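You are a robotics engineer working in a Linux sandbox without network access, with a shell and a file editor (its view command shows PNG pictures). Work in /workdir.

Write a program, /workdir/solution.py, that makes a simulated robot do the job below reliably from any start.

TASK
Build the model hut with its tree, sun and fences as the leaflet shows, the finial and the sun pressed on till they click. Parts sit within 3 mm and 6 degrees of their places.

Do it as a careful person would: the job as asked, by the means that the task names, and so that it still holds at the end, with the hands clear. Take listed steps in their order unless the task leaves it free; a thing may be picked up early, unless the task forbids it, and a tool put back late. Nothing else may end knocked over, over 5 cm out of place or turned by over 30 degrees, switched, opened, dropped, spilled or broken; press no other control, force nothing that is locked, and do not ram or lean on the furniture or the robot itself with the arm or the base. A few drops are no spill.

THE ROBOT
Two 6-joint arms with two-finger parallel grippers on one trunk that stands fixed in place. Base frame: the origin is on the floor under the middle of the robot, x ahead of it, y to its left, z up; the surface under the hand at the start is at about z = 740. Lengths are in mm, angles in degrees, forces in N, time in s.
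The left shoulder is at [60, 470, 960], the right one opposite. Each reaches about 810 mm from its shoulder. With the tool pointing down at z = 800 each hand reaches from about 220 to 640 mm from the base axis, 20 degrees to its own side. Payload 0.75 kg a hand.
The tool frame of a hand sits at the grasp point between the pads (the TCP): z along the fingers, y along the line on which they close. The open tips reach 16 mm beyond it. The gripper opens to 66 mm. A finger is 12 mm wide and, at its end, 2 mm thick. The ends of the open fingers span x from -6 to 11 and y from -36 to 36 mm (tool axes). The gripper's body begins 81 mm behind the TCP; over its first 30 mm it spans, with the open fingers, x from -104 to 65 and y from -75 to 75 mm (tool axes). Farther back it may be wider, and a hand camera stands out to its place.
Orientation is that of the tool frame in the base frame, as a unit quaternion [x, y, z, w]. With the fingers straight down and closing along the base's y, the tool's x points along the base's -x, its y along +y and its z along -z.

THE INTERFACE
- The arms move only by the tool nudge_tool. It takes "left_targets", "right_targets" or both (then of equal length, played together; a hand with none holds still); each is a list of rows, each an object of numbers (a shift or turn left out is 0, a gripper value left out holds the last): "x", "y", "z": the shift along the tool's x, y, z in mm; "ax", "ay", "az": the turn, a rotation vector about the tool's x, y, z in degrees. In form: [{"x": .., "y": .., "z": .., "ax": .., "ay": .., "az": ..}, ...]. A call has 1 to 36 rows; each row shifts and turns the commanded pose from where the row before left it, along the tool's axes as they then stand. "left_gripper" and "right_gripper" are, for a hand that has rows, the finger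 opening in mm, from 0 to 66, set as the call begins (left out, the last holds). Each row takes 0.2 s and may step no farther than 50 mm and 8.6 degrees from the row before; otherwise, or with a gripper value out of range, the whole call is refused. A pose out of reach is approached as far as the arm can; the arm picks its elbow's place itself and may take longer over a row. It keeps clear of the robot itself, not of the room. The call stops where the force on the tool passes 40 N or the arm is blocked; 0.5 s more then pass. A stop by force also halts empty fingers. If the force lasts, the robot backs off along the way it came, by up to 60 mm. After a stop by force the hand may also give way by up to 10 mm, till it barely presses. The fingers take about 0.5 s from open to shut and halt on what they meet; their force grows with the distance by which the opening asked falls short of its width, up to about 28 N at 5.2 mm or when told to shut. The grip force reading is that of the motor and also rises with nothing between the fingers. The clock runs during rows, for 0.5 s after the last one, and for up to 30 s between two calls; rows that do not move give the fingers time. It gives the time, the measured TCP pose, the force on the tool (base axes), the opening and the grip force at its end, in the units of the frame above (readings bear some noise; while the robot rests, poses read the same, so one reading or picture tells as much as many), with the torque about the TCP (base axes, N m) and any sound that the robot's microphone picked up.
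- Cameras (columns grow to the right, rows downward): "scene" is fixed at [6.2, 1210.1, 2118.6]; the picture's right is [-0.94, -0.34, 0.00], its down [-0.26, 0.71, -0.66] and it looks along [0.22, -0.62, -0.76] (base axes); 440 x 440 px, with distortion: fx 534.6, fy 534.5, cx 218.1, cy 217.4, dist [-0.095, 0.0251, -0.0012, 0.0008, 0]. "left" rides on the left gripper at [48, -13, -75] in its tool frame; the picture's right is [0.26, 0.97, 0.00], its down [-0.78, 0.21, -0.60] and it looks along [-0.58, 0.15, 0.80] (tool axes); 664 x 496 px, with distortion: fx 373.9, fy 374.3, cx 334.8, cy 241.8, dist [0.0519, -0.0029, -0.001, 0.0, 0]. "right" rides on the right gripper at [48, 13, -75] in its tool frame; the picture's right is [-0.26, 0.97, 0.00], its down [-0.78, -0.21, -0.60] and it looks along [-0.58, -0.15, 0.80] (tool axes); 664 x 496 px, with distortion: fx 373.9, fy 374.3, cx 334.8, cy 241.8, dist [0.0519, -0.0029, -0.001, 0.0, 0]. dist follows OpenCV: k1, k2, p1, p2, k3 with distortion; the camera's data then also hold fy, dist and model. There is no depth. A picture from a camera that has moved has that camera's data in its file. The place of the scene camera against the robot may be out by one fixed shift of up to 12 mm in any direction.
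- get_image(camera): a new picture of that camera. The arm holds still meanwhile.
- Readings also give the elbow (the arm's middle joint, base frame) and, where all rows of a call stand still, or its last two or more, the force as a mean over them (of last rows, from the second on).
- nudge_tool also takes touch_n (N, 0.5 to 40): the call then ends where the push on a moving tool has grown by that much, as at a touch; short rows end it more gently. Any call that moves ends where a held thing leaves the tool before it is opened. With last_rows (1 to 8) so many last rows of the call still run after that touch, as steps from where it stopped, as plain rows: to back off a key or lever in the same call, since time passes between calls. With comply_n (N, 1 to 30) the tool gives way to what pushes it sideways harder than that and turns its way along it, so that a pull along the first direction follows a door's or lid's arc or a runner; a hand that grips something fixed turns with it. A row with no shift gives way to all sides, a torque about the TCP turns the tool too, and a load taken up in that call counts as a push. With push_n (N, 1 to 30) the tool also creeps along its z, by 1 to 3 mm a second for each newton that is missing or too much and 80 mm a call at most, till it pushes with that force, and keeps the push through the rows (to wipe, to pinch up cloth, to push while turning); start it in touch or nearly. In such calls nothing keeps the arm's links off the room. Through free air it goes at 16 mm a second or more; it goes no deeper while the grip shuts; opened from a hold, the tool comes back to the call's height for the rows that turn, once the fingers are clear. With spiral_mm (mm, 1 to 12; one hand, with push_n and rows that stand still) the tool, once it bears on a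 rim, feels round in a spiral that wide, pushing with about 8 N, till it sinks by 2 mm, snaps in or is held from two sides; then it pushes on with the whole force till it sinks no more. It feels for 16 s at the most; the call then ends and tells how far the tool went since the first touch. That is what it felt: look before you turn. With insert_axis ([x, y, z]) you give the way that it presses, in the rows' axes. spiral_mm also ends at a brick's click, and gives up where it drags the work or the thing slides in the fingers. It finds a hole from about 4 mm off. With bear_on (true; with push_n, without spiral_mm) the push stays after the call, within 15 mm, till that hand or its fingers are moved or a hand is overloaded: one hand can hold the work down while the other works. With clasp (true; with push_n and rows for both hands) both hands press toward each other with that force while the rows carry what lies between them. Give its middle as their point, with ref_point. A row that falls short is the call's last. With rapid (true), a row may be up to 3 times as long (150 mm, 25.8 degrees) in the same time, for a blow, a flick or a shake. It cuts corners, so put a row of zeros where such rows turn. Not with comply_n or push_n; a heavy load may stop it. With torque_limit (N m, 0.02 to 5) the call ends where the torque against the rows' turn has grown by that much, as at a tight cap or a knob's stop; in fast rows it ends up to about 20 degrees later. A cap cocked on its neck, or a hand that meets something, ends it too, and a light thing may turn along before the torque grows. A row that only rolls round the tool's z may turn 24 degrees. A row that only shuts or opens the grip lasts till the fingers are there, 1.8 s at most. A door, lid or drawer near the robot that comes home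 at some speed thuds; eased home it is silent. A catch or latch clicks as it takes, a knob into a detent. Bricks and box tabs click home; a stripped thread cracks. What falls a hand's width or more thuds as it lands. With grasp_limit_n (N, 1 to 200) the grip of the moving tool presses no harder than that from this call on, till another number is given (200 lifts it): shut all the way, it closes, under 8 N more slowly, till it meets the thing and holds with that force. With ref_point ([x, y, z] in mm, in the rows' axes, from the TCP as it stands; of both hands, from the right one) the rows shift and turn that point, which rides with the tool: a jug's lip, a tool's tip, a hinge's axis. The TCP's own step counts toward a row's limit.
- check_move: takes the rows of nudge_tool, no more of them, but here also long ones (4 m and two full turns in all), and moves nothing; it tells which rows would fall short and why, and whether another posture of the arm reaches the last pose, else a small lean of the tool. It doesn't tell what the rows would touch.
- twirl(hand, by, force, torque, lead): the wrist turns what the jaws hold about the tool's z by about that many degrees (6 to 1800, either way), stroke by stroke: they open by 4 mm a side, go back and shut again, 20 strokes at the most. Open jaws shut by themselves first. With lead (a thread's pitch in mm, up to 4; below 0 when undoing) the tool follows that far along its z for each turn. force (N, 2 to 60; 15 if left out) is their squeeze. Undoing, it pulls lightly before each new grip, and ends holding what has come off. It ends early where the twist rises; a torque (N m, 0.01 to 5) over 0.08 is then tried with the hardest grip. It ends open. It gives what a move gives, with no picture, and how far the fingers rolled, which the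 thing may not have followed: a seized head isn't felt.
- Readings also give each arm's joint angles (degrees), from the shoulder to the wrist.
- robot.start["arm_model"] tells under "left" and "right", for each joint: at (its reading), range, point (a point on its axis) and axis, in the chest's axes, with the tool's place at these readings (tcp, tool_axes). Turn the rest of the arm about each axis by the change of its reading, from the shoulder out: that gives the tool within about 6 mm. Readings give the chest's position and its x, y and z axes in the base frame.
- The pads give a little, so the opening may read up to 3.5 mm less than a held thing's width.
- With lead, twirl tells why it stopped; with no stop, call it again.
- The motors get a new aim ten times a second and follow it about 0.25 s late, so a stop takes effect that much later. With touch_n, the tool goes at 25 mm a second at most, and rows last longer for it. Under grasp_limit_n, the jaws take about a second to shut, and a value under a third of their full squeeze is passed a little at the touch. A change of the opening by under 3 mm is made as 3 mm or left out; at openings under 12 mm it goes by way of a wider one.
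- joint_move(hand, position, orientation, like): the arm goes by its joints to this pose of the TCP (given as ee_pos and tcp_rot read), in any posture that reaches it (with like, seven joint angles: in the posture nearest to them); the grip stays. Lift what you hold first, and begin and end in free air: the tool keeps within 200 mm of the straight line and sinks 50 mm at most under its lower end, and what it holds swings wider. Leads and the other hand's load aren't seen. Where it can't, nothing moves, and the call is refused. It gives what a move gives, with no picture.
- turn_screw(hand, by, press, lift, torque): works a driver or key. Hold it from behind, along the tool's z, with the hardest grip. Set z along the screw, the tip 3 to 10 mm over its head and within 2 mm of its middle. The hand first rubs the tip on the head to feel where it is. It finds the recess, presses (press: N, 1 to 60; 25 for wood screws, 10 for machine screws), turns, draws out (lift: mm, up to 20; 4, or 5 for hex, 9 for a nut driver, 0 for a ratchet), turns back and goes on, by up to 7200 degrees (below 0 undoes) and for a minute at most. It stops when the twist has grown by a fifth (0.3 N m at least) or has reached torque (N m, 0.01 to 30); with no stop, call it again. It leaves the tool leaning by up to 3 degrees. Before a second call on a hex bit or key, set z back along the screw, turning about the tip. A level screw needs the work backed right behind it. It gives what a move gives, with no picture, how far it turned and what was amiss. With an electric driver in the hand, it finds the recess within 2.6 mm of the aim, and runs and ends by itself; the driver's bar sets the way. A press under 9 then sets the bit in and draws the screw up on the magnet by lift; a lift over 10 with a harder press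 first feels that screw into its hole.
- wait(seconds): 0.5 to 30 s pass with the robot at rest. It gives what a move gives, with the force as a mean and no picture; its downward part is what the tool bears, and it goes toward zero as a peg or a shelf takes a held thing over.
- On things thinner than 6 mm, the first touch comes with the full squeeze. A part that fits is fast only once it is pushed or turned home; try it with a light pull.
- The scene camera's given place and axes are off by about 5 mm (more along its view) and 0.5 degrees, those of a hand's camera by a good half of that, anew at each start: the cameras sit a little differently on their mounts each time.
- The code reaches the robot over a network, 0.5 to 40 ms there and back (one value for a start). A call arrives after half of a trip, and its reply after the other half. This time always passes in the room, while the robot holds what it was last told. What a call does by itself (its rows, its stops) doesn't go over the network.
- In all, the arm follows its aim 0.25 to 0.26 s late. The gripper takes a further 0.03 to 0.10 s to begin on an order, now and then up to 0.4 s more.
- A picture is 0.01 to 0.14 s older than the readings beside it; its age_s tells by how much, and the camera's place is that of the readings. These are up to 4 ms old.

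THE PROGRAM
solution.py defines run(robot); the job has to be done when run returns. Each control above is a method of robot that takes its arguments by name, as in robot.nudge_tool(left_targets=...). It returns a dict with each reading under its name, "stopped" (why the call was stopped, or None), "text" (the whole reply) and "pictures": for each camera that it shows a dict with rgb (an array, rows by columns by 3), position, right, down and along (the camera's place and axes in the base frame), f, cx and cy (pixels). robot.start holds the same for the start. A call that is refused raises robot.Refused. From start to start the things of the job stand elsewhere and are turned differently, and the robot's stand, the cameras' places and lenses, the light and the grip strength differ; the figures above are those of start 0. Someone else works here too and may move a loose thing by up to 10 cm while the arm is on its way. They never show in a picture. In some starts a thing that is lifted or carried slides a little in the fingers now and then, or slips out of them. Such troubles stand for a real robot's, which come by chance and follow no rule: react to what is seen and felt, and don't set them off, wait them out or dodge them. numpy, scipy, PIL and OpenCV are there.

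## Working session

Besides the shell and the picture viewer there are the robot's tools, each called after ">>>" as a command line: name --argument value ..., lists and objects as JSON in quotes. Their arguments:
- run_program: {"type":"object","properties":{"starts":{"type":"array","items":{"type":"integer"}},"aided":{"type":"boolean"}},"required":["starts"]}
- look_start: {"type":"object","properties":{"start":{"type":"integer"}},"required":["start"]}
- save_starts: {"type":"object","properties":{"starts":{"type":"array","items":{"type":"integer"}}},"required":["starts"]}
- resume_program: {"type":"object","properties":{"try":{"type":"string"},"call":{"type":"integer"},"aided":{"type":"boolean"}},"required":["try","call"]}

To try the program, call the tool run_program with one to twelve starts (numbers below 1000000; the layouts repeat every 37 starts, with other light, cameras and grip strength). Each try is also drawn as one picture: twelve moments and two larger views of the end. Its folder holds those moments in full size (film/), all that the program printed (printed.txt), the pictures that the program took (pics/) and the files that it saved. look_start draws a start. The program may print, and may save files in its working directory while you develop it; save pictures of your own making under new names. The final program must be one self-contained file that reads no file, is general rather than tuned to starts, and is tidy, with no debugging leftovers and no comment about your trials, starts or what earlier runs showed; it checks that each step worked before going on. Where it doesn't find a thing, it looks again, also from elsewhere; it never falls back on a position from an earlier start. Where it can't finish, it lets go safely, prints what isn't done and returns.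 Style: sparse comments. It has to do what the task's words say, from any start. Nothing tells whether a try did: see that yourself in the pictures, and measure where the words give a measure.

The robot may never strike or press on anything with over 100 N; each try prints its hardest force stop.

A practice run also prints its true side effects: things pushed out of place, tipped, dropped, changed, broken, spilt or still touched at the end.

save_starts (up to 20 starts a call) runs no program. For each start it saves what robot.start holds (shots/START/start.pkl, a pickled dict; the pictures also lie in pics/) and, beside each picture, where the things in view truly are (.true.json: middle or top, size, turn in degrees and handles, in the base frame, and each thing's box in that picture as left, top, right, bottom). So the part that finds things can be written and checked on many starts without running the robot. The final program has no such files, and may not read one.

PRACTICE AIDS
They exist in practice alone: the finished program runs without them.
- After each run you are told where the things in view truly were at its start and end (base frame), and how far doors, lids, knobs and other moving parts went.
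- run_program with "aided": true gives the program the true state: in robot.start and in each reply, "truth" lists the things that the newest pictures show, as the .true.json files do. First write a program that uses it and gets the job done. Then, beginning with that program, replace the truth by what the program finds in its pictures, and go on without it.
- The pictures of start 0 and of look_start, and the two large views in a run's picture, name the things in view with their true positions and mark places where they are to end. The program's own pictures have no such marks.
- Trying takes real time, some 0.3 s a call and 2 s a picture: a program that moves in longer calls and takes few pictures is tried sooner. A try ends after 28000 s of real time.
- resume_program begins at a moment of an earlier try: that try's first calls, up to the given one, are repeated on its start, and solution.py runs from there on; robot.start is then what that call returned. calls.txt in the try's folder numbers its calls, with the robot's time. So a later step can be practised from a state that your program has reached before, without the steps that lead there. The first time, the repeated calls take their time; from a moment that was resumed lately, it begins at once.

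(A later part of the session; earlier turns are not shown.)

```bash
cd /workdir; cat src/f_look.py; cat src/b_parts.py
```

```text
# ---------------------------------------------------------------- looking

CLEARLY = 0.75
NUDGED = FLAT * (0.4, 0.4, 0, 0, 0, 0.15)
SWAY, SHIFT = np.array([0.1, 0.1, 0, 0.35, 0.35, 0]), np.array([0.5, 0.5, 0, 0.1, 0.1, 0])
# Where each camera aims across the table, from how far, and with what tilt and roll.
OVERVIEW = {'left': [(70, 430, -5, 0), (70, 380, 0, -45), (240, 380, -20, 30),
                     (400, 400, -25, 0), (400, 380, -15, 60), (560, 380, -20, -40)],
            'right': [(70, 400, 10, 0), (70, 340, 25, 45), (-100, 380, -10, -30),
                      (-270, 400, -25, 0), (-270, 380, -15, -60), (-430, 380, -20, 40)]}


class Surveyor:
    """Moves the cameras about and keeps the world up to date."""

    def __init__(self, robot):
        self.robot, self.world = robot, World(robot)
        self.arms, self.lawn = self.world.arms, self.world.lawn
        self.rounds, self.random = 0, np.random.default_rng(1)

    def picture(self, arm):
        picture = Picture(arm, self.robot.get_image(camera=arm.side)['pictures'][arm.side])
        arm.q = picture.q
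        return picture

    def travel(self, arm, q, gap=None):
        if not self.reaches(arm, q, gap):
            self.park(arm.other)
            if not self.reaches(arm, q, gap):
                raise Trouble('no free way for the %s arm' % arm.side)

    def reaches(self, arm, q, gap=66):
        """Takes an arm to q if there is a way."""
        gap = None if arm.held else gap
        stations = q is not None and route(self.world, arm, q, max(gap or 0, arm.gap))
        if stations:
            arm.catch_up()
            self.checked(arm, arm.sweep(stations, gap=gap, rest=1))
        return bool(stations)

    def checked(self, arm, done):
        part = arm.held
        if part and arm.gap < 0.75 * arm.held_width - 1:
            arm.held = part.parent = part.T = None
            part.sure = False
            raise Trouble('the %s slipped out of the fingers' % part.kind.name)
        if not done:
            raise Trouble('the arm was stopped')

    def park(self, arm):
        """Takes an arm to its own side; the other one goes first where it is in the way."""
        for mover in (arm, arm.other, arm):
            q = mover.joints(frame((300, 470 * mover.sign, 1060), DOWN))
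            if (norm(q - mover.q) < 8 or self.reaches(mover, q, None)) and mover is arm:
                return
        raise Trouble('the %s arm cannot get out of the way' % arm.side)

    def overview(self, arm):
        """Pictures of an arm's half of the table, from other places each round."""
        self.park(arm.other)
        pictures, obstacles = [], Obstacles(self.world, arm, [arm.held])
        for view in OVERVIEW[arm.side]:
            for scatter in (self.rounds > 1, 0.5, 0, 1, 1.5, 2):
                x, y, distance, tilt, roll = (470, *view) + scatter * self.random.normal(0, (30, 25, 15, 5, 20))
                target = np.array([x, y, TABLE + 20])
                R = rz(heading(target - arm.shoulder)) @ ry(-tilt) @ DOWN @ rz(roll)
                gaze = unit(np.array([-0.5, 0.135 * arm.sign, 0.86]))
                q = arm.joints(frame(target - R @ (distance * gaze + arm.mount[:3, 3]), R))
                if q is not None and obstacles.gap(arm.laden_balls(q, 66)) > 22 and self.reaches(arm, q):
                    pictures.append(self.picture(arm))
                    break
        if len(pictures) < 2:
            raise Trouble('the %s hand cannot look round' % arm.side)
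        greys = np.vstack([p.table_colour() for p in pictures])
        arm.balance = np.median(greys / greys[:, 1:2], 0).astype(np.float32)
        for picture in pictures[:3]:
            self.world.see_fingers(picture)
        return pictures

    def fit_board(self, board, pictures):
        """Fits a board to the pictures, the clearest first; gives their support, from the least up."""
        world, saved = self.world, self.world.save()

        def trial(picture):
            support = world.update(picture, [board]).get(board, 0)
            world.restore(saved)
            return support

        return np.sort([world.update(p, [board]).get(board, 0) for p in sorted(pictures, key=trial, reverse=True)])

    def locate(self, board, pictures):
        """Finds a board; where it fits badly, allows for its having been moved and for the arm's errors being misjudged."""
        world = self.world
        if board.T is not None:
            world.loosen(board, 2 * NUDGED)
        saved, best = world.save(), (-1,)
        for keep, search in itertools.product((1, 0) if board is self.lawn else (1,), (False, True)):
            world.fade(pictures[0].arm, LINKAGE, keep)
            if search:
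                world.find_board(board, pictures)
            support = self.fit_board(board, pictures)
            if support[-2:].mean() > best[0] + 0.05:
                best = support[-2:].mean(), support[-1], world.save()
            world.restore(saved)
            if best[0] > board.kind.seen + 0.13:
                break
        if best[1] >= board.kind.seen:
            world.restore(best[2])
        elif board is self.lawn or board.T is None:
            raise Trouble('the %s is not in sight' % board.kind.name)

    def confirm(self, part, pictures):
        """Tells whether the pictures agree with a part being where it is taken to be."""
        world, support = self.world, []
        for picture in pictures:
            saved = world.save()
            world.loosen(part, SETTLED)
            support += world.align(picture, [part]).values()
            world.restore(saved)
        return not support or np.sort(support)[-2:].mean() > part.kind.seen

    def survey(self):
        """Looks over the whole table, and closely at each part that is not where it is taken to be."""
        world, pictures = self.world, []
        self.rounds += 1
        self.park(self.arms[1])
        for arm in self.free_arms():
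            taken = self.overview(arm)
            self.locate(self.lawn, taken[:3])
            self.locate(world.trays[arm.side], taken[1:])
            pictures += taken
        if world.leaflet is None:
            world.find_leaflet(pictures)
            for part, (_, side, at, yaw) in zip(world.parts, PACKING):
                world.put(part, world.trays[side].pose() @ frame(at, rz(yaw)), POCKET if at[2] else LOOSE, world.trays[side])
                part.sure = True
        checked = [arm.held for arm in self.arms]
        while due := [part for part in world.parts if part not in checked and not world.covered(part)]:
            checked += due
            missing = [part for part in due if not (part.sure and self.confirm(part, pictures))]
            for part in missing:
                part.sure = False
            for part in sorted(missing, key=lambda p: -p.shape.radius):
                self.search(part, pictures)

    def search(self, part, pictures):
        world = self.world
        leads = likely_places(world, pictures, part)
        if part.T is not None and all(norm(part.middle() - place) > 25 for place in leads[:2]):
            leads.insert(0 if part in world.filled.values() else 1, part.middle())
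        if any(self.examine(part, place) for place in leads):
            world.filled = {seat: other for seat, other in world.filled.items() if other is not part}
        elif part in world.filled.values():
            part.sure = True

    def views(self, arm, place, distance, count, ignore=()):
        """Pictures of a place from several sides."""
        pictures, ways, liked = [], [], self.random.normal(0, 0.3, 3) * (self.rounds > 1)

        def wish(way):
            return abs(way[2] - 0.8) + way @ liked + sum(4 * max(0, 1 - angle(way, w) / 65) for w in ways)

        for _ in range(count):
            q = viewpoint(self.world, arm, place, distance, wish, ignore)
            if q is None:
                break
            ways.append(unit(carry(arm.pose(q), arm.mount[:3, 3]) - place))
            if self.reaches(arm, q):
                pictures.append(self.picture(arm))
                self.world.update(pictures[-1], self.world.boards)
        return pictures

    def free_arms(self):
        """The arms whose cameras no load blocks."""
        return [arm for arm in self.arms if not arm.held]

    def nearest_arm(self, place):
        arm = min(self.free_arms(), key=lambda a: norm(a.shoulder - place))
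        self.park(arm.other)
        return arm

    def examine(self, part, place):
        pictures = self.views(self.nearest_arm(place), place, 170 + part.shape.radius, 3, [part])
        part.sure = False
        for _ in range(1 + (part.kind is SUN)):  # Glare can hide its flat face until its outline is known.
            part.sure = len(pictures) > 1 and identify(self.world, pictures, part, place)
        return part.sure

    def refit(self, pictures, part, sigma, axes=None, seat=None):
        """Fits a part and those that carry its seat, allowing for wider shifts if need be; gives the part's support."""
        world, saved, best = self.world, self.world.save(), (-1,)
        others = world.neighbours(seat) if seat else []
        stacks = [[world.filled[s] for s in world.stack(SEATS[k]) if s is not seat] for k in (seat.on if seat else ())]
        riding = [part] * bool(seat and seat.over_peg and part.parent is self.lawn)
        watched, weak = [part] + [stack[-1] for stack in stacks], []
        for widening in (1, 4, 10):
            world.loosen(part, (widening if part in weak else 1) * sigma, axes)
            for board in world.boards:
                world.loosen(board, min(widening, 2.5) * NUDGED)
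            for other in others:
                world.loosen(other, 0.4 * SETTLED)
            for foot, *above in stacks:
                scale = min(widening, 3 if foot.kind.turns else 7) if set(weak) & {foot, *above, *riding} else 1
                world.loosen(foot, scale * (SHIFT if foot.kind is LARGE_ROOF else SWAY), along=above + riding)
            results = [world.update(p, [*world.boards, part, *others]) for p in pictures]
            support = {b: [r[b] for r in results if b in r] or [int(b is not part)] for b in watched}
            means = [np.mean(s) for s in support.values()]
            if np.mean(means) > best[0] + 0.008 * widening:
                best = np.mean(means), means, world.save()
            world.restore(saved)
            weak = weak or [b for b in watched if min(support[b]) < CLEARLY]
            if not weak or widening > 1 and min(best[1]) > CLEARLY:
                break
        world.restore(best[2])
        return best[1][0]
# ---------------------------------------------------------------- the kit

HUT = np.array([-22.0, 18.0])
POLE_AT, TREE_AT = (-128, 72), (108, 40)


def cap(r, z0, z1, n=6):
    centre = (z1 ** 2 - r ** 2 - z0 ** 2) / (2 * (z1 - z0))
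    radius = math.hypot(r, z0 - centre)
    a = np.linspace(math.asin((z0 - centre) / radius), np.pi / 2, n)
    return list(np.c_[radius * np.cos(a), centre + radius * np.sin(a)])


def peg(r, z0, z1, bevel=1.0):
    return [(r, z0), (r, z1 - bevel), (r - bevel, z1), (0, z1)]


def lawn_shape():
    shape = Shape('lawn').prism(rect(300, 200), -26, 0, bottom=False)
    for a in (-1, 1):
        for b in (-1, 1):
            shape.outline(rect(20.8, 20.8, *(HUT + (42 * a, 42 * b))), 0, hole=True)
        shape.outline(rect(62.8, 6.8, HUT[0] + 56 * a, -80), 0, hole=True)
    shape.outline(circle(6.4, *POLE_AT), 0, hole=True).outline(circle(9.4, *TREE_AT), 0, hole=True)
    path = np.array([(21.3, -98.2), (12.7, -60.3), (10.3, -27.9)])
    return shape.outline(np.r_[path, path[::-1] * (-1, 1)] + (HUT[0], 0), 0.2, painted=False)


def post_shape():
    h, g, d = 10, 3.6, 4.9
    outline = [(-h, -h), (-g, -h), (-g, -d), (g, -d), (g, -h), (h, -h), (h, -g), (d, -g), (d, g), (h, g), (h, h), (-h, h)]
    return Shape('brown', 0.4).prism(np.array(outline), 12, 82, bottom=False).prism(rect(2 * h, 2 * h), 0, 12, top=False)


def wall_shape(half=0, sill=0, lintel=0, w=36.4, h=69.3, t=6, bevel=1.0):
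    outlines, pieces = [span(-w, w, 0, h)], [span(-w, w, lintel, h)]
    if half:
        pieces += [span(-w, -half, 0, h), span(half, w, 0, h)]
        opening = span(-half, half, sill, lintel)[[0, 3, 2, 1]]
        if sill:
            outlines.append(opening)
            pieces.append(span(-w, w, 0, sill))
        else:
            outlines = [np.r_[opening, outlines[0][[1, 2, 3, 0]]]]
    return Shape('yellow', bevel).plate(outlines, pieces, t)


def fence_shape():
    pickets = [np.array([(5.5, 14), (5.5, 39.5), (0, 45), (-5.5, 39.5), (-5.5, 14)]) + (x, 0) for x in (25.5, 8.5, -8.5, -25.5)]
    outline = np.vstack([[(-31, 0), (31, 0)], np.vstack(pickets)[1:-1]])
    return Shape('white', 0.3).plate([outline], pickets + [span(-31, 31, 0, 14), span(-31, 31, 29, 34)])


def turned(colour, profile, sharp=(), bore=0):
    shape = Shape(colour).lathe(profile, sharp)
    return shape.outline(circle(bore), 0, -1, hole=True) if bore else shape


class Kind:
    """turns: how many ways round it looks the same (0 for all); holds: height, direction and width of each grip;
    seen: the support that a picture must give it; hollow: only its hole tells which way up it lies."""

    def __init__(self, name, shape, turns, holds=(), seen=0.55, hollow=False):
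        self.name, self.shape, self.turns, self.holds, self.seen, self.hollow = name, shape, turns, holds, seen, hollow
        self.spins = [turn(rz(a)) for a in range(0, 360, 360 // turns if turns else 15)]


LEAFLET = Shape('white').block(np.vstack([level(rect(200, 440, 98), 0), level(rect(50, 440, 173), 262)]))
WALL_HOLDS = [(52, 0, 6), (60, 0, 6)]
LAWN = Kind('lawn', lawn_shape(), 1, seen=0.72)
TRAY = Kind('tray', Shape('wood').prism(rect(300, 250), -18, 0, bottom=False), 2)
POST = Kind('post', post_shape(), 1, [(z, a, 20) for z in (50, 62, 72) for a in (0, 90, 180, 270)])
PLAIN_WALL = Kind('plain wall', wall_shape(), 2, WALL_HOLDS)
DOOR_WALL = Kind('door wall', wall_shape(12, 0, 41.5), 2, WALL_HOLDS[1:])
WINDOW_WALL = Kind('window wall', wall_shape(13.2, 20.6, 48.2), 2, WALL_HOLDS[1:])
FENCE = Kind('fence', fence_shape(), 2, [(30, 0, 6, x) for x in (-8.5, 8.5)] + [(35, 0, 6, x) for x in (-25.5, 25.5)] + [(31, 90, 62)])
LARGE_ROOF = Kind('large roof', turned('red', [(0, 0), (76, 0), (71.4, 20.5), (0, 20.5)], (1, 2)).lathe(peg(18.4, 20.5, 36.5), (2,))
                  .lathe([(0, -7.5), (38.5, -7.5), (38.5, 0)], (1,)),
                  0, [(34.5, 0, 37)])
MEDIUM_ROOF = Kind('medium roof', turned('red', [(0, 0), (70.1, 0), (70.6, 1.3), (52.4, 22.8), (0, 22.8)], (1, 3), 18.7)
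                   .lathe(peg(11.65, 22.8, 37.1), (2,)), 0, [(35, 0, 23)])
SMALL_ROOF = Kind('small roof', turned('red', [(0, 0), (51.2, 0), (51.5, 1), (47.1, 5), (40.5, 10), (32.3, 14), (23, 17),
                                               (10, 19.5), (0, 20)], (1,), 12.4)
                  .lathe(peg(6.2, 19.5, 34.9), (2,)), 0, [(33, 0, 12)])
FINIAL = Kind('finial', turned('cream', [(0, 0), (10.8, 0), (12, 0.9), (12, 13.9), (7.6, 22), (0, 27)], (1,), 6.7),
              0, [(15, 0, 24)], hollow=True)
POLE = Kind('pole', turned('blue', [(0, 0), (5.4, 0), (6, 0.6), (6, 139), (0, 139)], (3,)).lathe(peg(3.5, 139, 151), painted=False),
            0, [(70, 0, 12), (95, 0, 12), (120, 0, 12)])
TRUNK = Kind('trunk', turned('brown', [(0, 0), (8.4, 0), (9, 0.6), (9, 74.2), (0, 74.2)], (3,))
             .lathe(peg(5, 74.2, 111), painted=False), 0, [(55, 0, 18), (65, 0, 18)])
LARGE_CROWN = Kind('large crown', turned('leaf', [(0, 0), (19, 0), (26.4, 2), (27.8, 8), (27.8, 14), (26.7, 20.7),
                                                  (5.8, 22), (0, 22)], (5,), 5.3)
                   .outline(circle(5.3), 22, hole=True), 0, [(14, 0, 55)])
SMALL_CROWN = Kind('small crown', turned('leaf', [(0, 0), (17, 0), (20, 1.7), (21, 4.5), (21, 13.5), (17.2, 21.7),
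                                                  (8.1, 26.6), (0, 27.3)], (), 5.35),
                   0, [(13, 0, 42)], hollow=True)
SUN = Kind('sun', turned('orange', [(0, 0)] + cap(10.5, 0, 30.3, 14), (1,), 3.9), 0, [(13.3, 0, 34)], hollow=True)

# Where the kit's trays keep each part: kind, tray, place on the tray, yaw.
PACKING = ([(POST, 'left', (-108, y, -10), 0) for y in (-84, -28, 28, 84)]
           + [(PLAIN_WALL, 'left', (105, y, -10), 90) for y in (-55, 55)]
           + [(DOOR_WALL, 'left', (30, 55, -10), 90), (WINDOW_WALL, 'left', (30, -55, -10), 90)]
           + [(FENCE, 'left', (-42, y, -10), 90) for y in (-55, 55)]
           + [(POLE, 'left', (67.5, 0, -12), 0), (SUN, 'left', (-4, 0, 0), 0),
              (LARGE_ROOF, 'right', (74.6, 46.6, 0), 0), (MEDIUM_ROOF, 'right', (-79.9, 54.6, 0), 0),
              (SMALL_ROOF, 'right', (-97.4, -73.4, 0), 0), (FINIAL, 'right', (-7.6, -51.7, 0), 0),
              (TRUNK, 'right', (-7.6, -99.9, -12), 0), (LARGE_CROWN, 'right', (50.5, -87.9, 0), 0),
              (SMALL_CROWN, 'right', (110, -88, 0), 0)])


class Seat:
    """A part's place on the lawn. depth: how far it slides in; on: the seats that carry it;
    half and tilt: the half size of the face that goes first, and how to tip it along x and y so that one corner leads."""

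    def __init__(self, kind, at, z, yaw, depth, half, tilt, on=()):
        self.kind, self.T, self.depth, self.on = kind, frame((*at, z), rz(yaw)), depth, on
        self.half, self.tilt = np.broadcast_to(half, 2), np.broadcast_to(tilt, 2)
        self.over_peg = len(on) == 1
        self.clicks = kind in (FINIAL, SUN)


# In the order of the leaflet's steps.
SEATS = ([Seat(POST, HUT + at, -12, yaw, 12, 10, 7)
          for at, yaw in (((-42, 42), 0), ((42, 42), -90), ((-42, -42), 90), ((42, -42), 180))]
         + [Seat(kind, HUT + at, 0, yaw, 70, (36.4, 3), (3.5, 0), on) for kind, at, yaw, on in (
             (PLAIN_WALL, (0, 42), 0, (0, 1)), (PLAIN_WALL, (-42, 0), 90, (0, 2)),
             (DOOR_WALL, (0, -42), 0, (2, 3)), (WINDOW_WALL, (42, 0), 90, (1, 3)))]
         + [Seat(LARGE_ROOF, HUT, 70, 0, 6.8, 38.5, 0, (4, 5, 6, 7)),
            Seat(MEDIUM_ROOF, HUT, 90.5, 0, 16, 18.4, 0, (8,)),
            Seat(SMALL_ROOF, HUT, 113.3, 0, 14.3, 11.7, 0, (9,)),
            Seat(FINIAL, HUT, 132.5, 0, 15.7, 6.2, 0, (10,)),
            Seat(POLE, POLE_AT, -12, 0, 12, 6, 10), Seat(TRUNK, TREE_AT, -12, 0, 12, 9, 9),
            Seat(LARGE_CROWN, TREE_AT, 62.2, 0, 36.8, 5, 0, (13,)), Seat(SMALL_CROWN, TREE_AT, 84.2, 0, 14.8, 5, 0, (13,)),
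            Seat(SUN, POLE_AT, 127, 0, 12, 3.5, 0, (12,))]
         + [Seat(FENCE, (HUT[0] + x, -80), -10, 0, 10, (31, 3), (5, 12)) for x in (56, -56)])
```

```bash
cd /workdir; cat src/d_vision.py
```

```text
# ---------------------------------------------------------------- pictures

# Hue from and to, saturation from and to, brightness from and to (the table being 1).
COLOURS = {'lawn': [(75, 113, 0.28, 1, 0.15, 9)],
           'leaf': [(110, 160, 0.22, 1, 0.15, 9)],
           'green': [(70, 165, 0.15, 1, 0.08, 9)],
           'red': [(-12, 19, 0.22, 1, 0.4, 9)],
           'brown': [(8, 29, 0.27, 0.9, 0.17, 1.6)],
           'olive': [(0, 68, 0.25, 0.9, 0.15, 1.3)],
           'orange': [(14, 34, 0.52, 1, 0.7, 9), (8, 32, 0.72, 1, 0.2, 9)],
           'wood': [(26, 60, 0.24, 0.58, 0.6, 9)],
           'yellow': [(34, 66, 0.53, 1, 0.3, 9), (49, 66, 0.33, 1, 1.3, 9)],
           'blue': [(170, 222, 0.11, 0.7, 0.3, 9)],
           'white': [(-60, 300, 0, 0.17, 1.15, 9)],
           'pale': [(-60, 300, 0, 0.24, 0.6, 9)],
           'cream': [(15, 75, 0.07, 0.33, 0.8, 9), (-60, 300, 0, 0.1, 1.3, 9)],
           'ivory': [(10, 80, 0.05, 0.5, 0.35, 9)],
           'black': [(-60, 300, 0, 0.4, 0, 0.62)]}
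# Shade and the lawn's glow shift the colour of a part.
TINTED = {'brown': 'olive', 'white': 'pale', 'cream': 'ivory', 'leaf': 'green'}


class Picture:
    def __init__(self, arm, data):
        self.arm, self.rgb, self.gap = arm, data['rgb'], arm.gap
        self.q = solve(arm.shoulder, camera_pose(data) @ inv(arm.mount))
        self.smooth = cv2.GaussianBlur(self.rgb.astype(np.float32), (0, 0), 0.6)
        self.focal = np.array([data['f'], data.get('fy', data['f'])])
        self.centre = np.array([data['cx'], data['cy']])
        self.distortion = np.array(data.get('dist', [0] * 5), float)
        self.size = np.array(self.rgb.shape[1::-1])
        self.hsv, self.masks = None, {}

    def pose(self):
        return self.arm.pose(self.q) @ self.arm.eye()

    def pixels(self, P):
        z = np.maximum(P[:, 2], 1)
        x, y = P[:, 0] / z, P[:, 1] / z
        r2 = np.minimum(x * x + y * y, 2.5)
        k1, k2, p1, p2, _ = self.distortion
        k = 1 + r2 * (k1 + k2 * r2)
        return np.c_[x * k + 2 * p1 * x * y + p2 * (r2 + 2 * x * x),
                     y * k + p1 * (r2 + 2 * y * y) + 2 * p2 * x * y] * self.focal + self.centre

    def project(self, P):
        return self.pixels(carry(inv(self.pose()), P))

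    def inside(self, uv, margin=4):
        return ((uv > margin) & (uv < self.size - 1 - margin)).all(1)

    def ground(self, uv, z):
        K = np.array([[self.focal[0], 0, self.centre[0]], [0, self.focal[1], self.centre[1]], [0, 0, 1]])
        flat = cv2.undistortPoints(np.asarray(uv, float).reshape(-1, 1, 2), K, self.distortion).reshape(-1, 2)
        T = self.pose()
        rays = level(flat, 1) @ T[:3, :3].T
        return T[:3, 3] + rays * ((z - T[2, 3]) / np.minimum(rays[:, 2], -1e-3))[:, None]

    def table_colour(self):
        uv = np.mgrid[4:self.size[0]:8, 4:self.size[1]:8].reshape(2, -1).T
        P, rgb = self.ground(uv, TABLE), self.smooth[uv[:, 1], uv[:, 0]]
        top = rgb.max(1)
        on_table = (P[:, 0] > 320) & (P[:, 0] < 950) & (np.abs(P[:, 1]) < 680)
        return rgb[on_table & (top > 72) & (top < 225) & (np.ptp(rgb, axis=1) < 0.2 * top)]

    def mask(self, colour):
        if self.hsv is None:
            table = self.table_colour()
            grey = np.median(table[:, 1]) if len(table) > 150 else 130
            self.hsv = cv2.cvtColor(cv2.GaussianBlur(self.smooth, (0, 0), 0.6)
                                    / self.arm.balance / np.float32(np.clip(grey, 100, 190)), cv2.COLOR_RGB2HSV)
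            self.hsv[..., 0] = (self.hsv[..., 0] + 60) % 360 - 60
        if colour not in self.masks:
            boxes = np.array(COLOURS[colour], float)
            self.masks[colour] = np.max([cv2.inRange(self.hsv, box[::2].copy(), box[1::2].copy()) for box in boxes], 0) // 255
            if colour == 'cream':  # It differs from the trays only by being paler than what is round it.
                saturation = self.hsv[..., 1]
                around = cv2.medianBlur(np.uint8(255 * np.where(self.hsv[..., 0] < 22, 0, saturation).clip(0, 1)), 101) / 255
                self.masks[colour] &= saturation < np.maximum(around - 0.04, 0.22)
        return self.masks[colour]

    def outlines(self, shape, T):
        """The convex outline of each block of a shape, in pixels."""
        T = inv(self.pose()) @ T
        blocks = [carry(T, P) for P in shape.corners]
        return [cv2.convexHull(self.pixels(P[P[:, 2] > 10]).astype(np.float32))[:, 0] for P in blocks if (P[:, 2] > 10).sum() > 2]

    def fingers(self):
        eye = inv(self.arm.eye())
        return [(FINGERS[side], eye @ frame((0, side * self.gap / 2, 0))) for side in (-1, 1)]

    def profiles(self, image, uv, normal, offsets):
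        along = np.c_[-normal[:, 1], normal[:, 0]]
        return sum(cv2.remap(image, ((uv + k * along)[:, None] + offsets[None, :, None] * normal[:, None]).astype(np.float32),
                             None, cv2.INTER_CUBIC, borderMode=cv2.BORDER_REPLICATE) for k in (-1, 0, 1)) / 3

    def sharp_edges(self, marks, reach):
        """For each mark, how far along its normal the nearest strong edge lies (nan for none)."""
        offsets = np.arange(-reach - 1, reach + 1.01, 0.5)
        colour = self.profiles(self.smooth, marks.uv, marks.normal, offsets)
        change = colour[:, 2:] - colour[:, :-2]
        strength = np.where((marks.kind == RIM)[:, None] & (change.sum(2) > 0), 0, norm(change))
        offsets, middle = offsets[1:-1], strength[:, 1:-1]
        peak = (middle >= strength[:, :-2]) & (middle > strength[:, 2:]) & (middle > 5)
        score = np.where(peak, middle ** 0.7 * np.exp(-0.5 * (offsets[1:-1] / (0.7 * reach)) ** 2), 0)
        k, i = score.argmax(1) + 1, np.arange(len(score))
        a, b, c = strength[i, k - 1], strength[i, k], strength[i, k + 1]
        return np.where(score.max(1) > 0, offsets[k] + 0.25 * (a - c) / np.minimum(a - 2 * b + c, -1e-6), np.nan)

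    def colour_edges(self, marks, colour, reach):
        """The same for the place where the colour ends, which can be told from much farther off."""
        offsets = np.arange(-int(reach) - 3.5, int(reach) + 4)
        total = np.cumsum(self.profiles(self.mask(colour).astype(np.float32), marks.uv, marks.normal, offsets), 1)
        drop = (2 * total[:, 3:-3] - total[:, :-6] - total[:, 6:]) / 3
        offsets = offsets[3:-3] + 0.5
        score = np.where(drop > 0.55, drop * np.exp(-0.5 * (offsets / (0.8 * reach)) ** 2), 0)
        return np.where((score.max(1) > 0) & marks.outline & marks.painted, offsets[score.argmax(1)], np.nan)

    def colour_shift(self, marks, colour, reach):
        """The same by the one shift of all marks that best puts the colour inside them."""
        used = marks.outline & marks.painted
        if used.sum() < 8:
            return np.full(marks.count, np.nan)
        uv, normal = (v[used][::1 + used.sum() // 120] for v in (marks.uv, marks.normal))
        depth = np.clip(0.07 * np.sqrt(np.abs(np.linalg.eigvalsh(np.cov(uv.T))[0])), 1.5, 7)
        soft = cv2.GaussianBlur(self.mask(colour).astype(np.float32), (0, 0), depth * 0.7)
        steps = np.linspace(-reach, reach, 2 * int(reach / max(2, depth / 2)) + 1)
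        shifts = np.array(list(itertools.product(steps, steps)))
        inner, outer = (cv2.remap(soft, ((uv + k * normal)[None] + shifts[:, None]).astype(np.float32), None, cv2.INTER_LINEAR,
                                  borderMode=cv2.BORDER_REPLICATE) for k in (-depth, depth))
        score = (inner - outer).mean(1) * np.exp(-0.3 * (norm(shifts) / reach) ** 2)
        return marks.normal @ shifts[score.argmax()] if score.max() > 0.1 else np.full(marks.count, np.nan)


class Marks:
    """Points along the edges of a shape that a picture should show; T takes the shape into the camera's frame."""

    def __init__(self, picture, shape, T, screens, floor=-np.inf, spacing=4):
        E = shape.edges
        to_eye = unit(inv(T)[:3, 3] - E[:, :3])
        f1, f2 = (to_eye * E[:, 6:9]).sum(1), (to_eye * E[:, 9:12]).sum(1)
        outline = ((f1 > 0) != (f2 > 0)) & (E[:, 12] != RIM)
        shown = np.where(E[:, 12] == RIM, f1 > 0.15, outline | ((E[:, 12] == CREASE) & (f1 > 0)))
        e = np.flatnonzero(shown & (E[:, :3] @ T[2, :3] + T[2, 3] > 15) & (E[:, 3:6] @ T[2, :3] + T[2, 3] > 15))
        length = np.minimum(norm(picture.pixels(carry(T, E[e, :3])) - picture.pixels(carry(T, E[e, 3:6]))), 600) + 1e-9
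        total = np.r_[0, np.cumsum(length)]
        at = np.arange(spacing / 2, total[-1], spacing)
        k = np.searchsorted(total, at) - 1
        share, e, length = (at - total[k]) / length[k], e[k], length[k]
        local = E[e, :3] + share[:, None] * (E[e, 3:6] - E[e, :3])
        both = E[e, 6:9] + E[e, 9:12]
        grazing = unit(np.cross(E[e, 3:6] - E[e, :3], inv(T)[:3, 3] - local))
        outward = np.where(outline[e, None], grazing * np.sign((grazing * both).sum(1, keepdims=True)), unit(both))
        rounding = shape.bevel * (E[e, 12:13] == CREASE)
        local = local + rounding * (outward - 2 * both / np.maximum((both * both).sum(1, keepdims=True), 0.5))
        P = carry(T, local)
        uv = picture.pixels(P)
        keep = picture.inside(uv) & (local[:, 2] > floor) & ((length < 12) | (np.minimum(share, 1 - share) * length > 1.5))
        for screen, S in screens:
            if keep.any():
                back = inv(S)
                keep[keep] = ~screen.hides(back[:3, 3], carry(back, P[keep]))
        e, P, self.local, self.uv = e[keep], P[keep], local[keep], uv[keep]
        self.scale = picture.focal[0] / P[:, 2]
        self.kind, self.outline, self.painted = E[e, 12], outline[e], E[e, 13] > 0
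        self.blur = np.where(self.outline | (self.kind == RIM), 0.08, 0.1 + 0.45 * shape.bevel) * self.scale
        gradient = np.stack([(picture.pixels(P + 0.01 * T[:3, k]) - self.uv) / 0.01 for k in range(3)], 2)
        along = unit(np.einsum('nij,nj->ni', gradient, E[e, 3:6] - E[e, :3]))
        normal = np.c_[along[:, 1], -along[:, 0]]
        outward = np.where((self.kind == RIM)[:, None], E[e, 9:12], E[e, 6:9] + E[e, 9:12])
        self.normal = normal * np.where(np.einsum('ni,nij,nj->n', normal, gradient, outward) < 0, -1, 1)[:, None]
        pull = np.einsum('ni,nij->nj', self.normal, gradient)
        self.rows = np.c_[pull, np.cross(self.local, pull) * DEG]
        self.count = len(e)
        self.alone = np.ones(len(e), bool)

    def support(self, picture, colour, stacked=False):
        """How well the picture bears the marks out, from 0 to 1; a stacked part may blend into the one below."""
        hit = np.abs(picture.sharp_edges(self, 3)) < np.maximum(1, 0.25 * self.scale + self.blur)
        inner, outer = ((self.uv + k * self.normal).round().astype(int).T[::-1] for k in (-2.5, 2.5))
        weight = np.where(self.outline | (self.kind == RIM), 1, 0.3) * np.where(self.alone, 1, 0.2)
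        weight = weight * np.where(picture.mask('black')[tuple(outer)] & self.outline, 0.4, 1)
        weight = weight * np.where(picture.mask(colour)[tuple(outer)] & ~hit & stacked, 0.4, 1)
        paint = picture.mask(TINTED.get(colour, colour))[tuple(inner)][self.outline & self.painted]
        return np.average(hit, weights=weight) * (min(1, 0.3 + 1.4 * paint.mean()) if len(paint) > 8 else 1)


def single_out(all_marks):
    """Flags the marks that have another edge so near that the two could be mixed up."""
    uv, normal, outline = (np.concatenate([getattr(m, name) for m in all_marks]) for name in ('uv', 'normal', 'outline'))
    owner = np.concatenate([np.full(m.count, k) for k, m in enumerate(all_marks)])
    pairs = cKDTree(uv).query_pairs(3.6, output_type='ndarray')
    i, j = np.r_[pairs, pairs[:, ::-1]].T
    beside = np.abs(((uv[j] - uv[i]) * normal[i]).sum(1)) > 0.9
    alone = np.ones(len(uv), bool)
    alone[i[(owner[i] != owner[j]) | (beside & (outline[j] | ~outline[i]))]] = False
    for k, marks in enumerate(all_marks):
        marks.alone = alone[owner == k]


# ---------------------------------------------------------------- the world

FLAT = np.array([1, 1, 0, 0, 0, 1.0])
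BLENDING = (MEDIUM_ROOF, SMALL_ROOF, SMALL_CROWN)
MODEL_ERROR = np.diag(np.r_[[0.1] * 3, [0.06] * 3] ** 2)


class Body:
    def __init__(self, kind, at=None, parent=None, T=None):
        self.kind, self.shape, self.at, self.parent, self.T = kind, kind.shape, at, parent, T
        self.sure = False

    def pose(self):
        return self.T if self.parent is None else self.parent.pose() @ self.T

    def middle(self):
        return carry(self.pose(), self.shape.middle)

    def misfit(self, T):
        """How far the body is from a pose, as a share of the 3 mm and 6 degrees that are allowed."""
        off = inv(T) @ self.pose()
        turned_by = min(norm(rotvec((off @ spin)[:3, :3])) for spin in self.kind.spins) if self.kind.turns else angle(off[:3, 2], UP)
        return max(norm(carry(off, self.shape.middle) - self.shape.middle) / 3, turned_by / 6)

    def jacobian(self, size):
        J = np.zeros((6, size)) if self.parent is None else self.parent.jacobian(size)
        if self.at:
            J[:, self.at] += adjoint(self.pose())
        return J


class World:
    """A Kalman filter over the errors of both arms and the poses of all things, fed with edges from pictures."""

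    def __init__(self, robot):
        n = len(ARM_SIGMA)
        self.arms = [Arm(side, robot, slice(k * n, (k + 1) * n)) for k, side in enumerate(('left', 'right'))]
        self.arms[0].other, self.arms[1].other = self.arms[1], self.arms[0]
        kinds = [LAWN, TRAY, TRAY] + [entry[0] for entry in PACKING]
        self.bodies = [Body(kind, slice(2 * n + 6 * k, 2 * n + 6 * k + 6)) for k, kind in enumerate(kinds)]
        self.lawn, self.parts = self.bodies[0], self.bodies[3:]
        self.trays = {'left': self.bodies[1], 'right': self.bodies[2]}
        self.size = 2 * n + 6 * len(kinds)
        self.cov = np.diag(np.r_[ARM_SIGMA, ARM_SIGMA, np.zeros(6 * len(kinds))] ** 2)
        self.boards, self.leaflet, self.filled = self.bodies[:3], None, {}

    def known(self):
        return [b for b in self.bodies if b.T is not None]

    def loose(self):
        return [part for part in self.parts if part not in self.filled.values()]

    def carriers(self, seat):
        return [self.filled.get(SEATS[k]) for k in seat.on]

    def covered(self, part):
        return any(part in self.carriers(seat) for seat in self.filled)

    def stack(self, seat):
        """The filled seats that lie one over another at a seat's place, from the bottom up."""
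        return [other for other in SEATS if other in self.filled and norm((other.T - seat.T)[:2, 3]) < 1]

    def neighbours(self, seat):
        return [part for other, part in self.filled.items() if other is not seat and norm((other.T - seat.T)[:2, 3]) < 95]

    def seat_pose(self, seat):
        """Where a seat is, going by the tops of the parts that carry it."""
        lawn = self.lawn.pose()
        if not seat.on:
            return lawn @ seat.T
        planned, found = [], []
        for k, carrier in zip(seat.on, self.carriers(seat)):
            top = (0, 0, carrier.shape.points[:, 2].max())
            planned.append(carry(SEATS[k].T, top))
            found.append(carry(inv(lawn) @ carrier.pose(), top))
        shift = np.mean(found, 0) - np.mean(planned, 0)
        yaw = wrap(heading(found[1] - found[0]) - heading(planned[1] - planned[0])) if len(seat.on) == 2 else 0
        return lawn @ frame(shift) @ seat.T @ turn(rz(yaw))

    def homes(self, part):
        """The free pockets and seats that could hold a part, each with the board that it belongs to."""
        homes = [(self.trays[tray].pose() @ frame(at, rz(yaw)), self.trays[tray])
                 for kind, tray, at, yaw in PACKING if kind is part.kind and at[2]]
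        homes += [(self.seat_pose(seat), self.lawn) for seat in SEATS if seat.kind is part.kind and all(self.carriers(seat))]
        twins = [b for b in self.parts if b.sure and b is not part and b.kind is part.kind]
        return [(T, board) for T, board in homes if not any(b.misfit(T) < 2 for b in twins)]

    def put(self, body, T, sigma, parent=None, axes=None):
        """Sets a body's pose afresh; sigma is about its own axes, or about those of the frame axes."""
        body.parent, body.T = parent, T if parent is None else inv(parent.pose()) @ T
        self.cov[body.at, :] = self.cov[:, body.at] = 0
        self.loosen(body, sigma, axes)

    def loosen(self, body, sigma, axes=None, along=()):
        """Allows for an unknown shift of a body, which takes the bodies in along with it."""
        A, axes = np.zeros((self.size, 6)), body.pose() if axes is None else axes
        for b in (body, *along):
            A[b.at] = adjoint(inv(b.pose()) @ axes) * sigma
        self.cov += A @ A.T

    def respin(self, body, spin):
        """Turns a body's axes by a spin that leaves its looks the same."""
        body.T = body.T @ spin
        A = np.eye(self.size)
        A[body.at, body.at] = adjoint(inv(spin))
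        self.cov = A @ self.cov @ A.T

    def spread(self, body, other=None):
        """Standard deviations of a body's pose in its own axes, against another body or arm."""
        J = body.jacobian(self.size) - (0 if other is None else other.jacobian(self.size))
        J = adjoint(inv(body.pose())) @ J
        return np.sqrt(np.maximum(np.diag(J @ self.cov @ J.T), 0))

    def save(self):
        return [a.par.copy() for a in self.arms], [(b.parent, b.T) for b in self.bodies], self.cov.copy()

    def restore(self, saved, shift=None):
        for arm, par in zip(self.arms, saved[0]):
            arm.par = par + (0 if shift is None else shift[arm.at])
        for body, (parent, T) in zip(self.bodies, saved[1]):
            body.parent, body.T = parent, T if shift is None or T is None else T @ twist(shift[body.at])
        self.cov = saved[2].copy()

    def fade(self, arm, errors, keep):
        """Keeps only a share of what is known about some of an arm's errors."""
        at = slice(arm.at.start + errors.start, arm.at.start + errors.stop)
        self.cov[at, :] *= keep
        self.cov[:, at] *= keep
        self.cov[at, at] += np.diag((1 - keep ** 2) * ARM_SIGMA[errors] ** 2)
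        arm.par[errors] *= keep

    def drift(self, arm, q):
        self.fade(arm, DRIFT, math.exp(-norm(q - arm.seen_from) / 30))
        arm.seen_from = q

    def screens(self, picture, bodies):
        back = inv(picture.pose())
        shapes = [(b.shape, b.pose()) for b in self.known() if b.sure or b in self.boards or b in bodies]
        return [(shape, back @ T) for shape, T in shapes + picture.arm.other.shapes()] + picture.fingers()

    def marks(self, picture, body, screens):
        T = inv(picture.pose()) @ body.pose()
        direction = unit(carry(T, body.shape.middle))
        half = math.asin(min(1, body.shape.radius / norm(carry(T, body.shape.middle)))) / DEG
        near = []
        for shape, S in screens:
            middle = carry(S, shape.middle)
            if norm(middle) < shape.radius or angle(middle, direction) < half + math.asin(shape.radius / norm(middle)) / DEG:
                near.append((shape, S))
        sunk = -body.T[2, 3] if body.parent in self.boards else 0
        return Marks(picture, body.shape, T, near if body.at else [], sunk + 3 if sunk > 5 else -np.inf)

    def sightings(self, picture, bodies):
        arm = picture.arm
        camera = arm.jacobian(self.size, picture.q)
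        camera[:, arm.at.start + MOUNT.start:arm.at.start + MOUNT.stop] = adjoint(picture.pose())
        screens = self.screens(picture, bodies)
        found = [(body, self.marks(picture, body, screens)) for body in bodies]
        found = [(body, marks) for body, marks in found if marks.count >= 10]
        if found:
            single_out([marks for _, marks in found])
        return [(body, marks, adjoint(inv(body.pose())) @ (body.jacobian(self.size) - camera)) for body, marks in found]

    def align(self, picture, bodies):
        saved, shift, gain = self.save(), np.zeros(self.size), np.eye(self.size)
        doubt = {}
        for body, marks, J in self.sightings(picture, bodies):
            doubt[body] = 3 * np.percentile(np.sqrt(np.abs((marks.rows @ (J @ self.cov @ J.T) * marks.rows).sum(1))), 80)
        widest = max(doubt.values(), default=0)
        for limit in (70, 20, 13, 9, 6, 4, 3, 2, 2):
            if not doubt or (widest < 9 if limit == 70 else limit > max(4, widest / 2)):
                continue
            terms = []
            for body, marks, J in self.sightings(picture, doubt):
                reach = max(2, min(limit, math.ceil(doubt[body])))
                if reach <= 4:
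                    offset = np.where(marks.alone, picture.sharp_edges(marks, reach), np.nan)
                elif limit == 70:
                    offset, reach = picture.colour_shift(marks, body.shape.colour, reach), max(5, reach / 2)
                else:
                    offset = picture.colour_edges(marks, body.shape.colour, reach)
                found = np.isfinite(offset)
                terms.append((marks.rows[found], offset[found] + marks.rows[found] @ (J @ shift), J, reach, marks.blur[found]))
            for scale in (1, 0.5, 0.25, 0.25):
                H, g = np.zeros((self.size, self.size)), np.zeros(self.size)
                for rows, offset, J, reach, blur in terms:
                    miss = (offset - rows @ (J @ shift)) / np.hypot(scale * reach, blur)
                    weight = 1 / (1 + miss ** 2) / (max(0.6, reach / 2.5) ** 2 + 4 * blur ** 2)
                    h = rows.T @ (rows * weight[:, None])
                    soften = np.linalg.inv(np.eye(6) + h @ MODEL_ERROR)
                    H += J.T @ soften @ h @ J
                    g += J.T @ soften @ rows.T @ (weight * offset)
                gain = np.eye(self.size) + saved[2] @ H
                shift = np.linalg.solve(gain, saved[2] @ g)
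            self.restore(saved, shift)
        cov = np.linalg.solve(gain, saved[2])
        self.cov = (cov + cov.T) / 2
        return {body: marks.support(picture, body.shape.colour, body.parent is self.lawn and body.kind in BLENDING)
                for body, marks, _ in self.sightings(picture, doubt)}

    def update(self, picture, bodies):
        """Fits the bodies to the picture, leaving out those that it does not bear out; gives each one's support."""
        self.drift(picture.arm, picture.q)
        self.drift(picture.arm.other, picture.arm.other.q)
        saved, bodies, support = self.save(), [b for b in bodies if b.T is not None], {}
        while bodies:
            result = self.align(picture, bodies)
            support.update(result)
            good = [b for b in result if result[b] >= b.kind.seen]
            if len(good) == len(result):
                break
            self.restore(saved)
            bodies = good
        return support

    def see_fingers(self, picture):
        arm = picture.arm
        now, arm.q = arm.q, picture.q
        fingers = [Body(Kind('finger', FINGERS[side], 1), None, arm, frame((0, side * picture.gap / 2, 0))) for side in (-1, 1)]
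        saved = self.save()
        good = min(self.align(picture, fingers).values(), default=0) > 0.85
        if not good:
            self.restore(saved)
        arm.q = now
        return good

    def attempt(self, picture, body, T, sigma):
        """Tries a guess at a body's pose against a picture; gives the support and the state that goes with it."""
        saved = self.save()
        self.put(body, T, sigma)
        support = self.align(picture, [body]).get(body, 0)
        result = self.save()
        self.restore(saved)
        return support, result

    def plan_view(self, pictures, z, colours):
        """Votes of the pictures over a 4 mm grid at height z: the sum of the weights of the colours seen there."""
        grid = np.mgrid[150:800:4, -800:800:4]
        P, votes, count = level(grid.reshape(2, -1).T, z), 0, 1e-3
        for picture in pictures:
            uv = picture.project(P).round().astype(int)
            inside = picture.inside(uv, 0)
            u, v = uv[inside].T
            vote, seen = np.zeros((2, len(P)))
            seen[inside] = 1 - picture.mask('black')[v, u]
            vote[inside] = sum(weight * picture.mask(colour)[v, u].astype(float) for colour, weight in colours.items()) - 1
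            votes, count = votes + vote * seen, count + seen
        return (votes / count).reshape(grid.shape[1:]).astype(np.float32), grid

    def best_place(self, pictures, box, z, colours, yaws, side, open_behind=False):
        """Where the box holds the most votes and has the fewest round it."""
        votes, grid = self.plan_view(pictures, z, colours)
        patch = np.mgrid[-248:249:4, -248:249:4].transpose(1, 2, 0)
        best = (-np.inf,)
        for yaw in yaws:
            local = patch @ rz(yaw)[:2, :2]
            outside = np.maximum(box[:2] - local, local - box[2:]).max(2)
            border = (outside < 24) & ((local[..., 0] < box[2]) | (not open_behind))
            template = np.where(outside < 0, 1, np.where(border, -1, 0)).astype(np.float32)
            score = cv2.filter2D(votes, -1, template, borderType=cv2.BORDER_CONSTANT) - 1e4 * (grid[1] * side < 0)
            at = np.unravel_index(score.argmax(), score.shape)
            best = max(best, (score[at], grid[0][at], grid[1][at], yaw))
        return frame((best[1], best[2], z), rz(best[3]))

    def find_board(self, board, pictures):
        if board is self.lawn:
            search = TABLE + 26, {'lawn': 2}, range(0, 180, 5), 0
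        else:
            colours = {'wood': 2, 'yellow': 1.2, 'red': 1.2, 'leaf': 1.2, 'brown': 0.6}
            search = TABLE + 18, colours, range(-30, 31, 3), pictures[0].arm.sign
        half = board.shape.points.max(0)[:2]
        place = self.best_place(pictures, np.r_[-half, half], *search)
        guesses = [place, place @ turn(rz(180))] if board is self.lawn else [place]
        doubt = 8 + 3 * self.spread(Body(board.kind, None, pictures[0].arm, EYE))[3:].max()
        results = [self.attempt(picture, board, T, FLAT * (doubt, doubt, 0, 0, 0, 4)) for T in guesses for picture in pictures
                   if picture.inside(picture.project(T[None, :3, 3]), 20).all() and (board.T is None or T[:3, 0] @ board.T[:3, 0] > 0)]
        support, state = max(results, key=lambda r: r[0], default=(0, None))
        if support >= board.kind.seen:
            self.restore(state)

    def find_leaflet(self, pictures):
        front_strip = np.array([0, -216, 24, 216])
        self.leaflet = LEAFLET, self.best_place(pictures, front_strip, TABLE, {'white': 2}, range(-20, 21, 2), 0, True)
```

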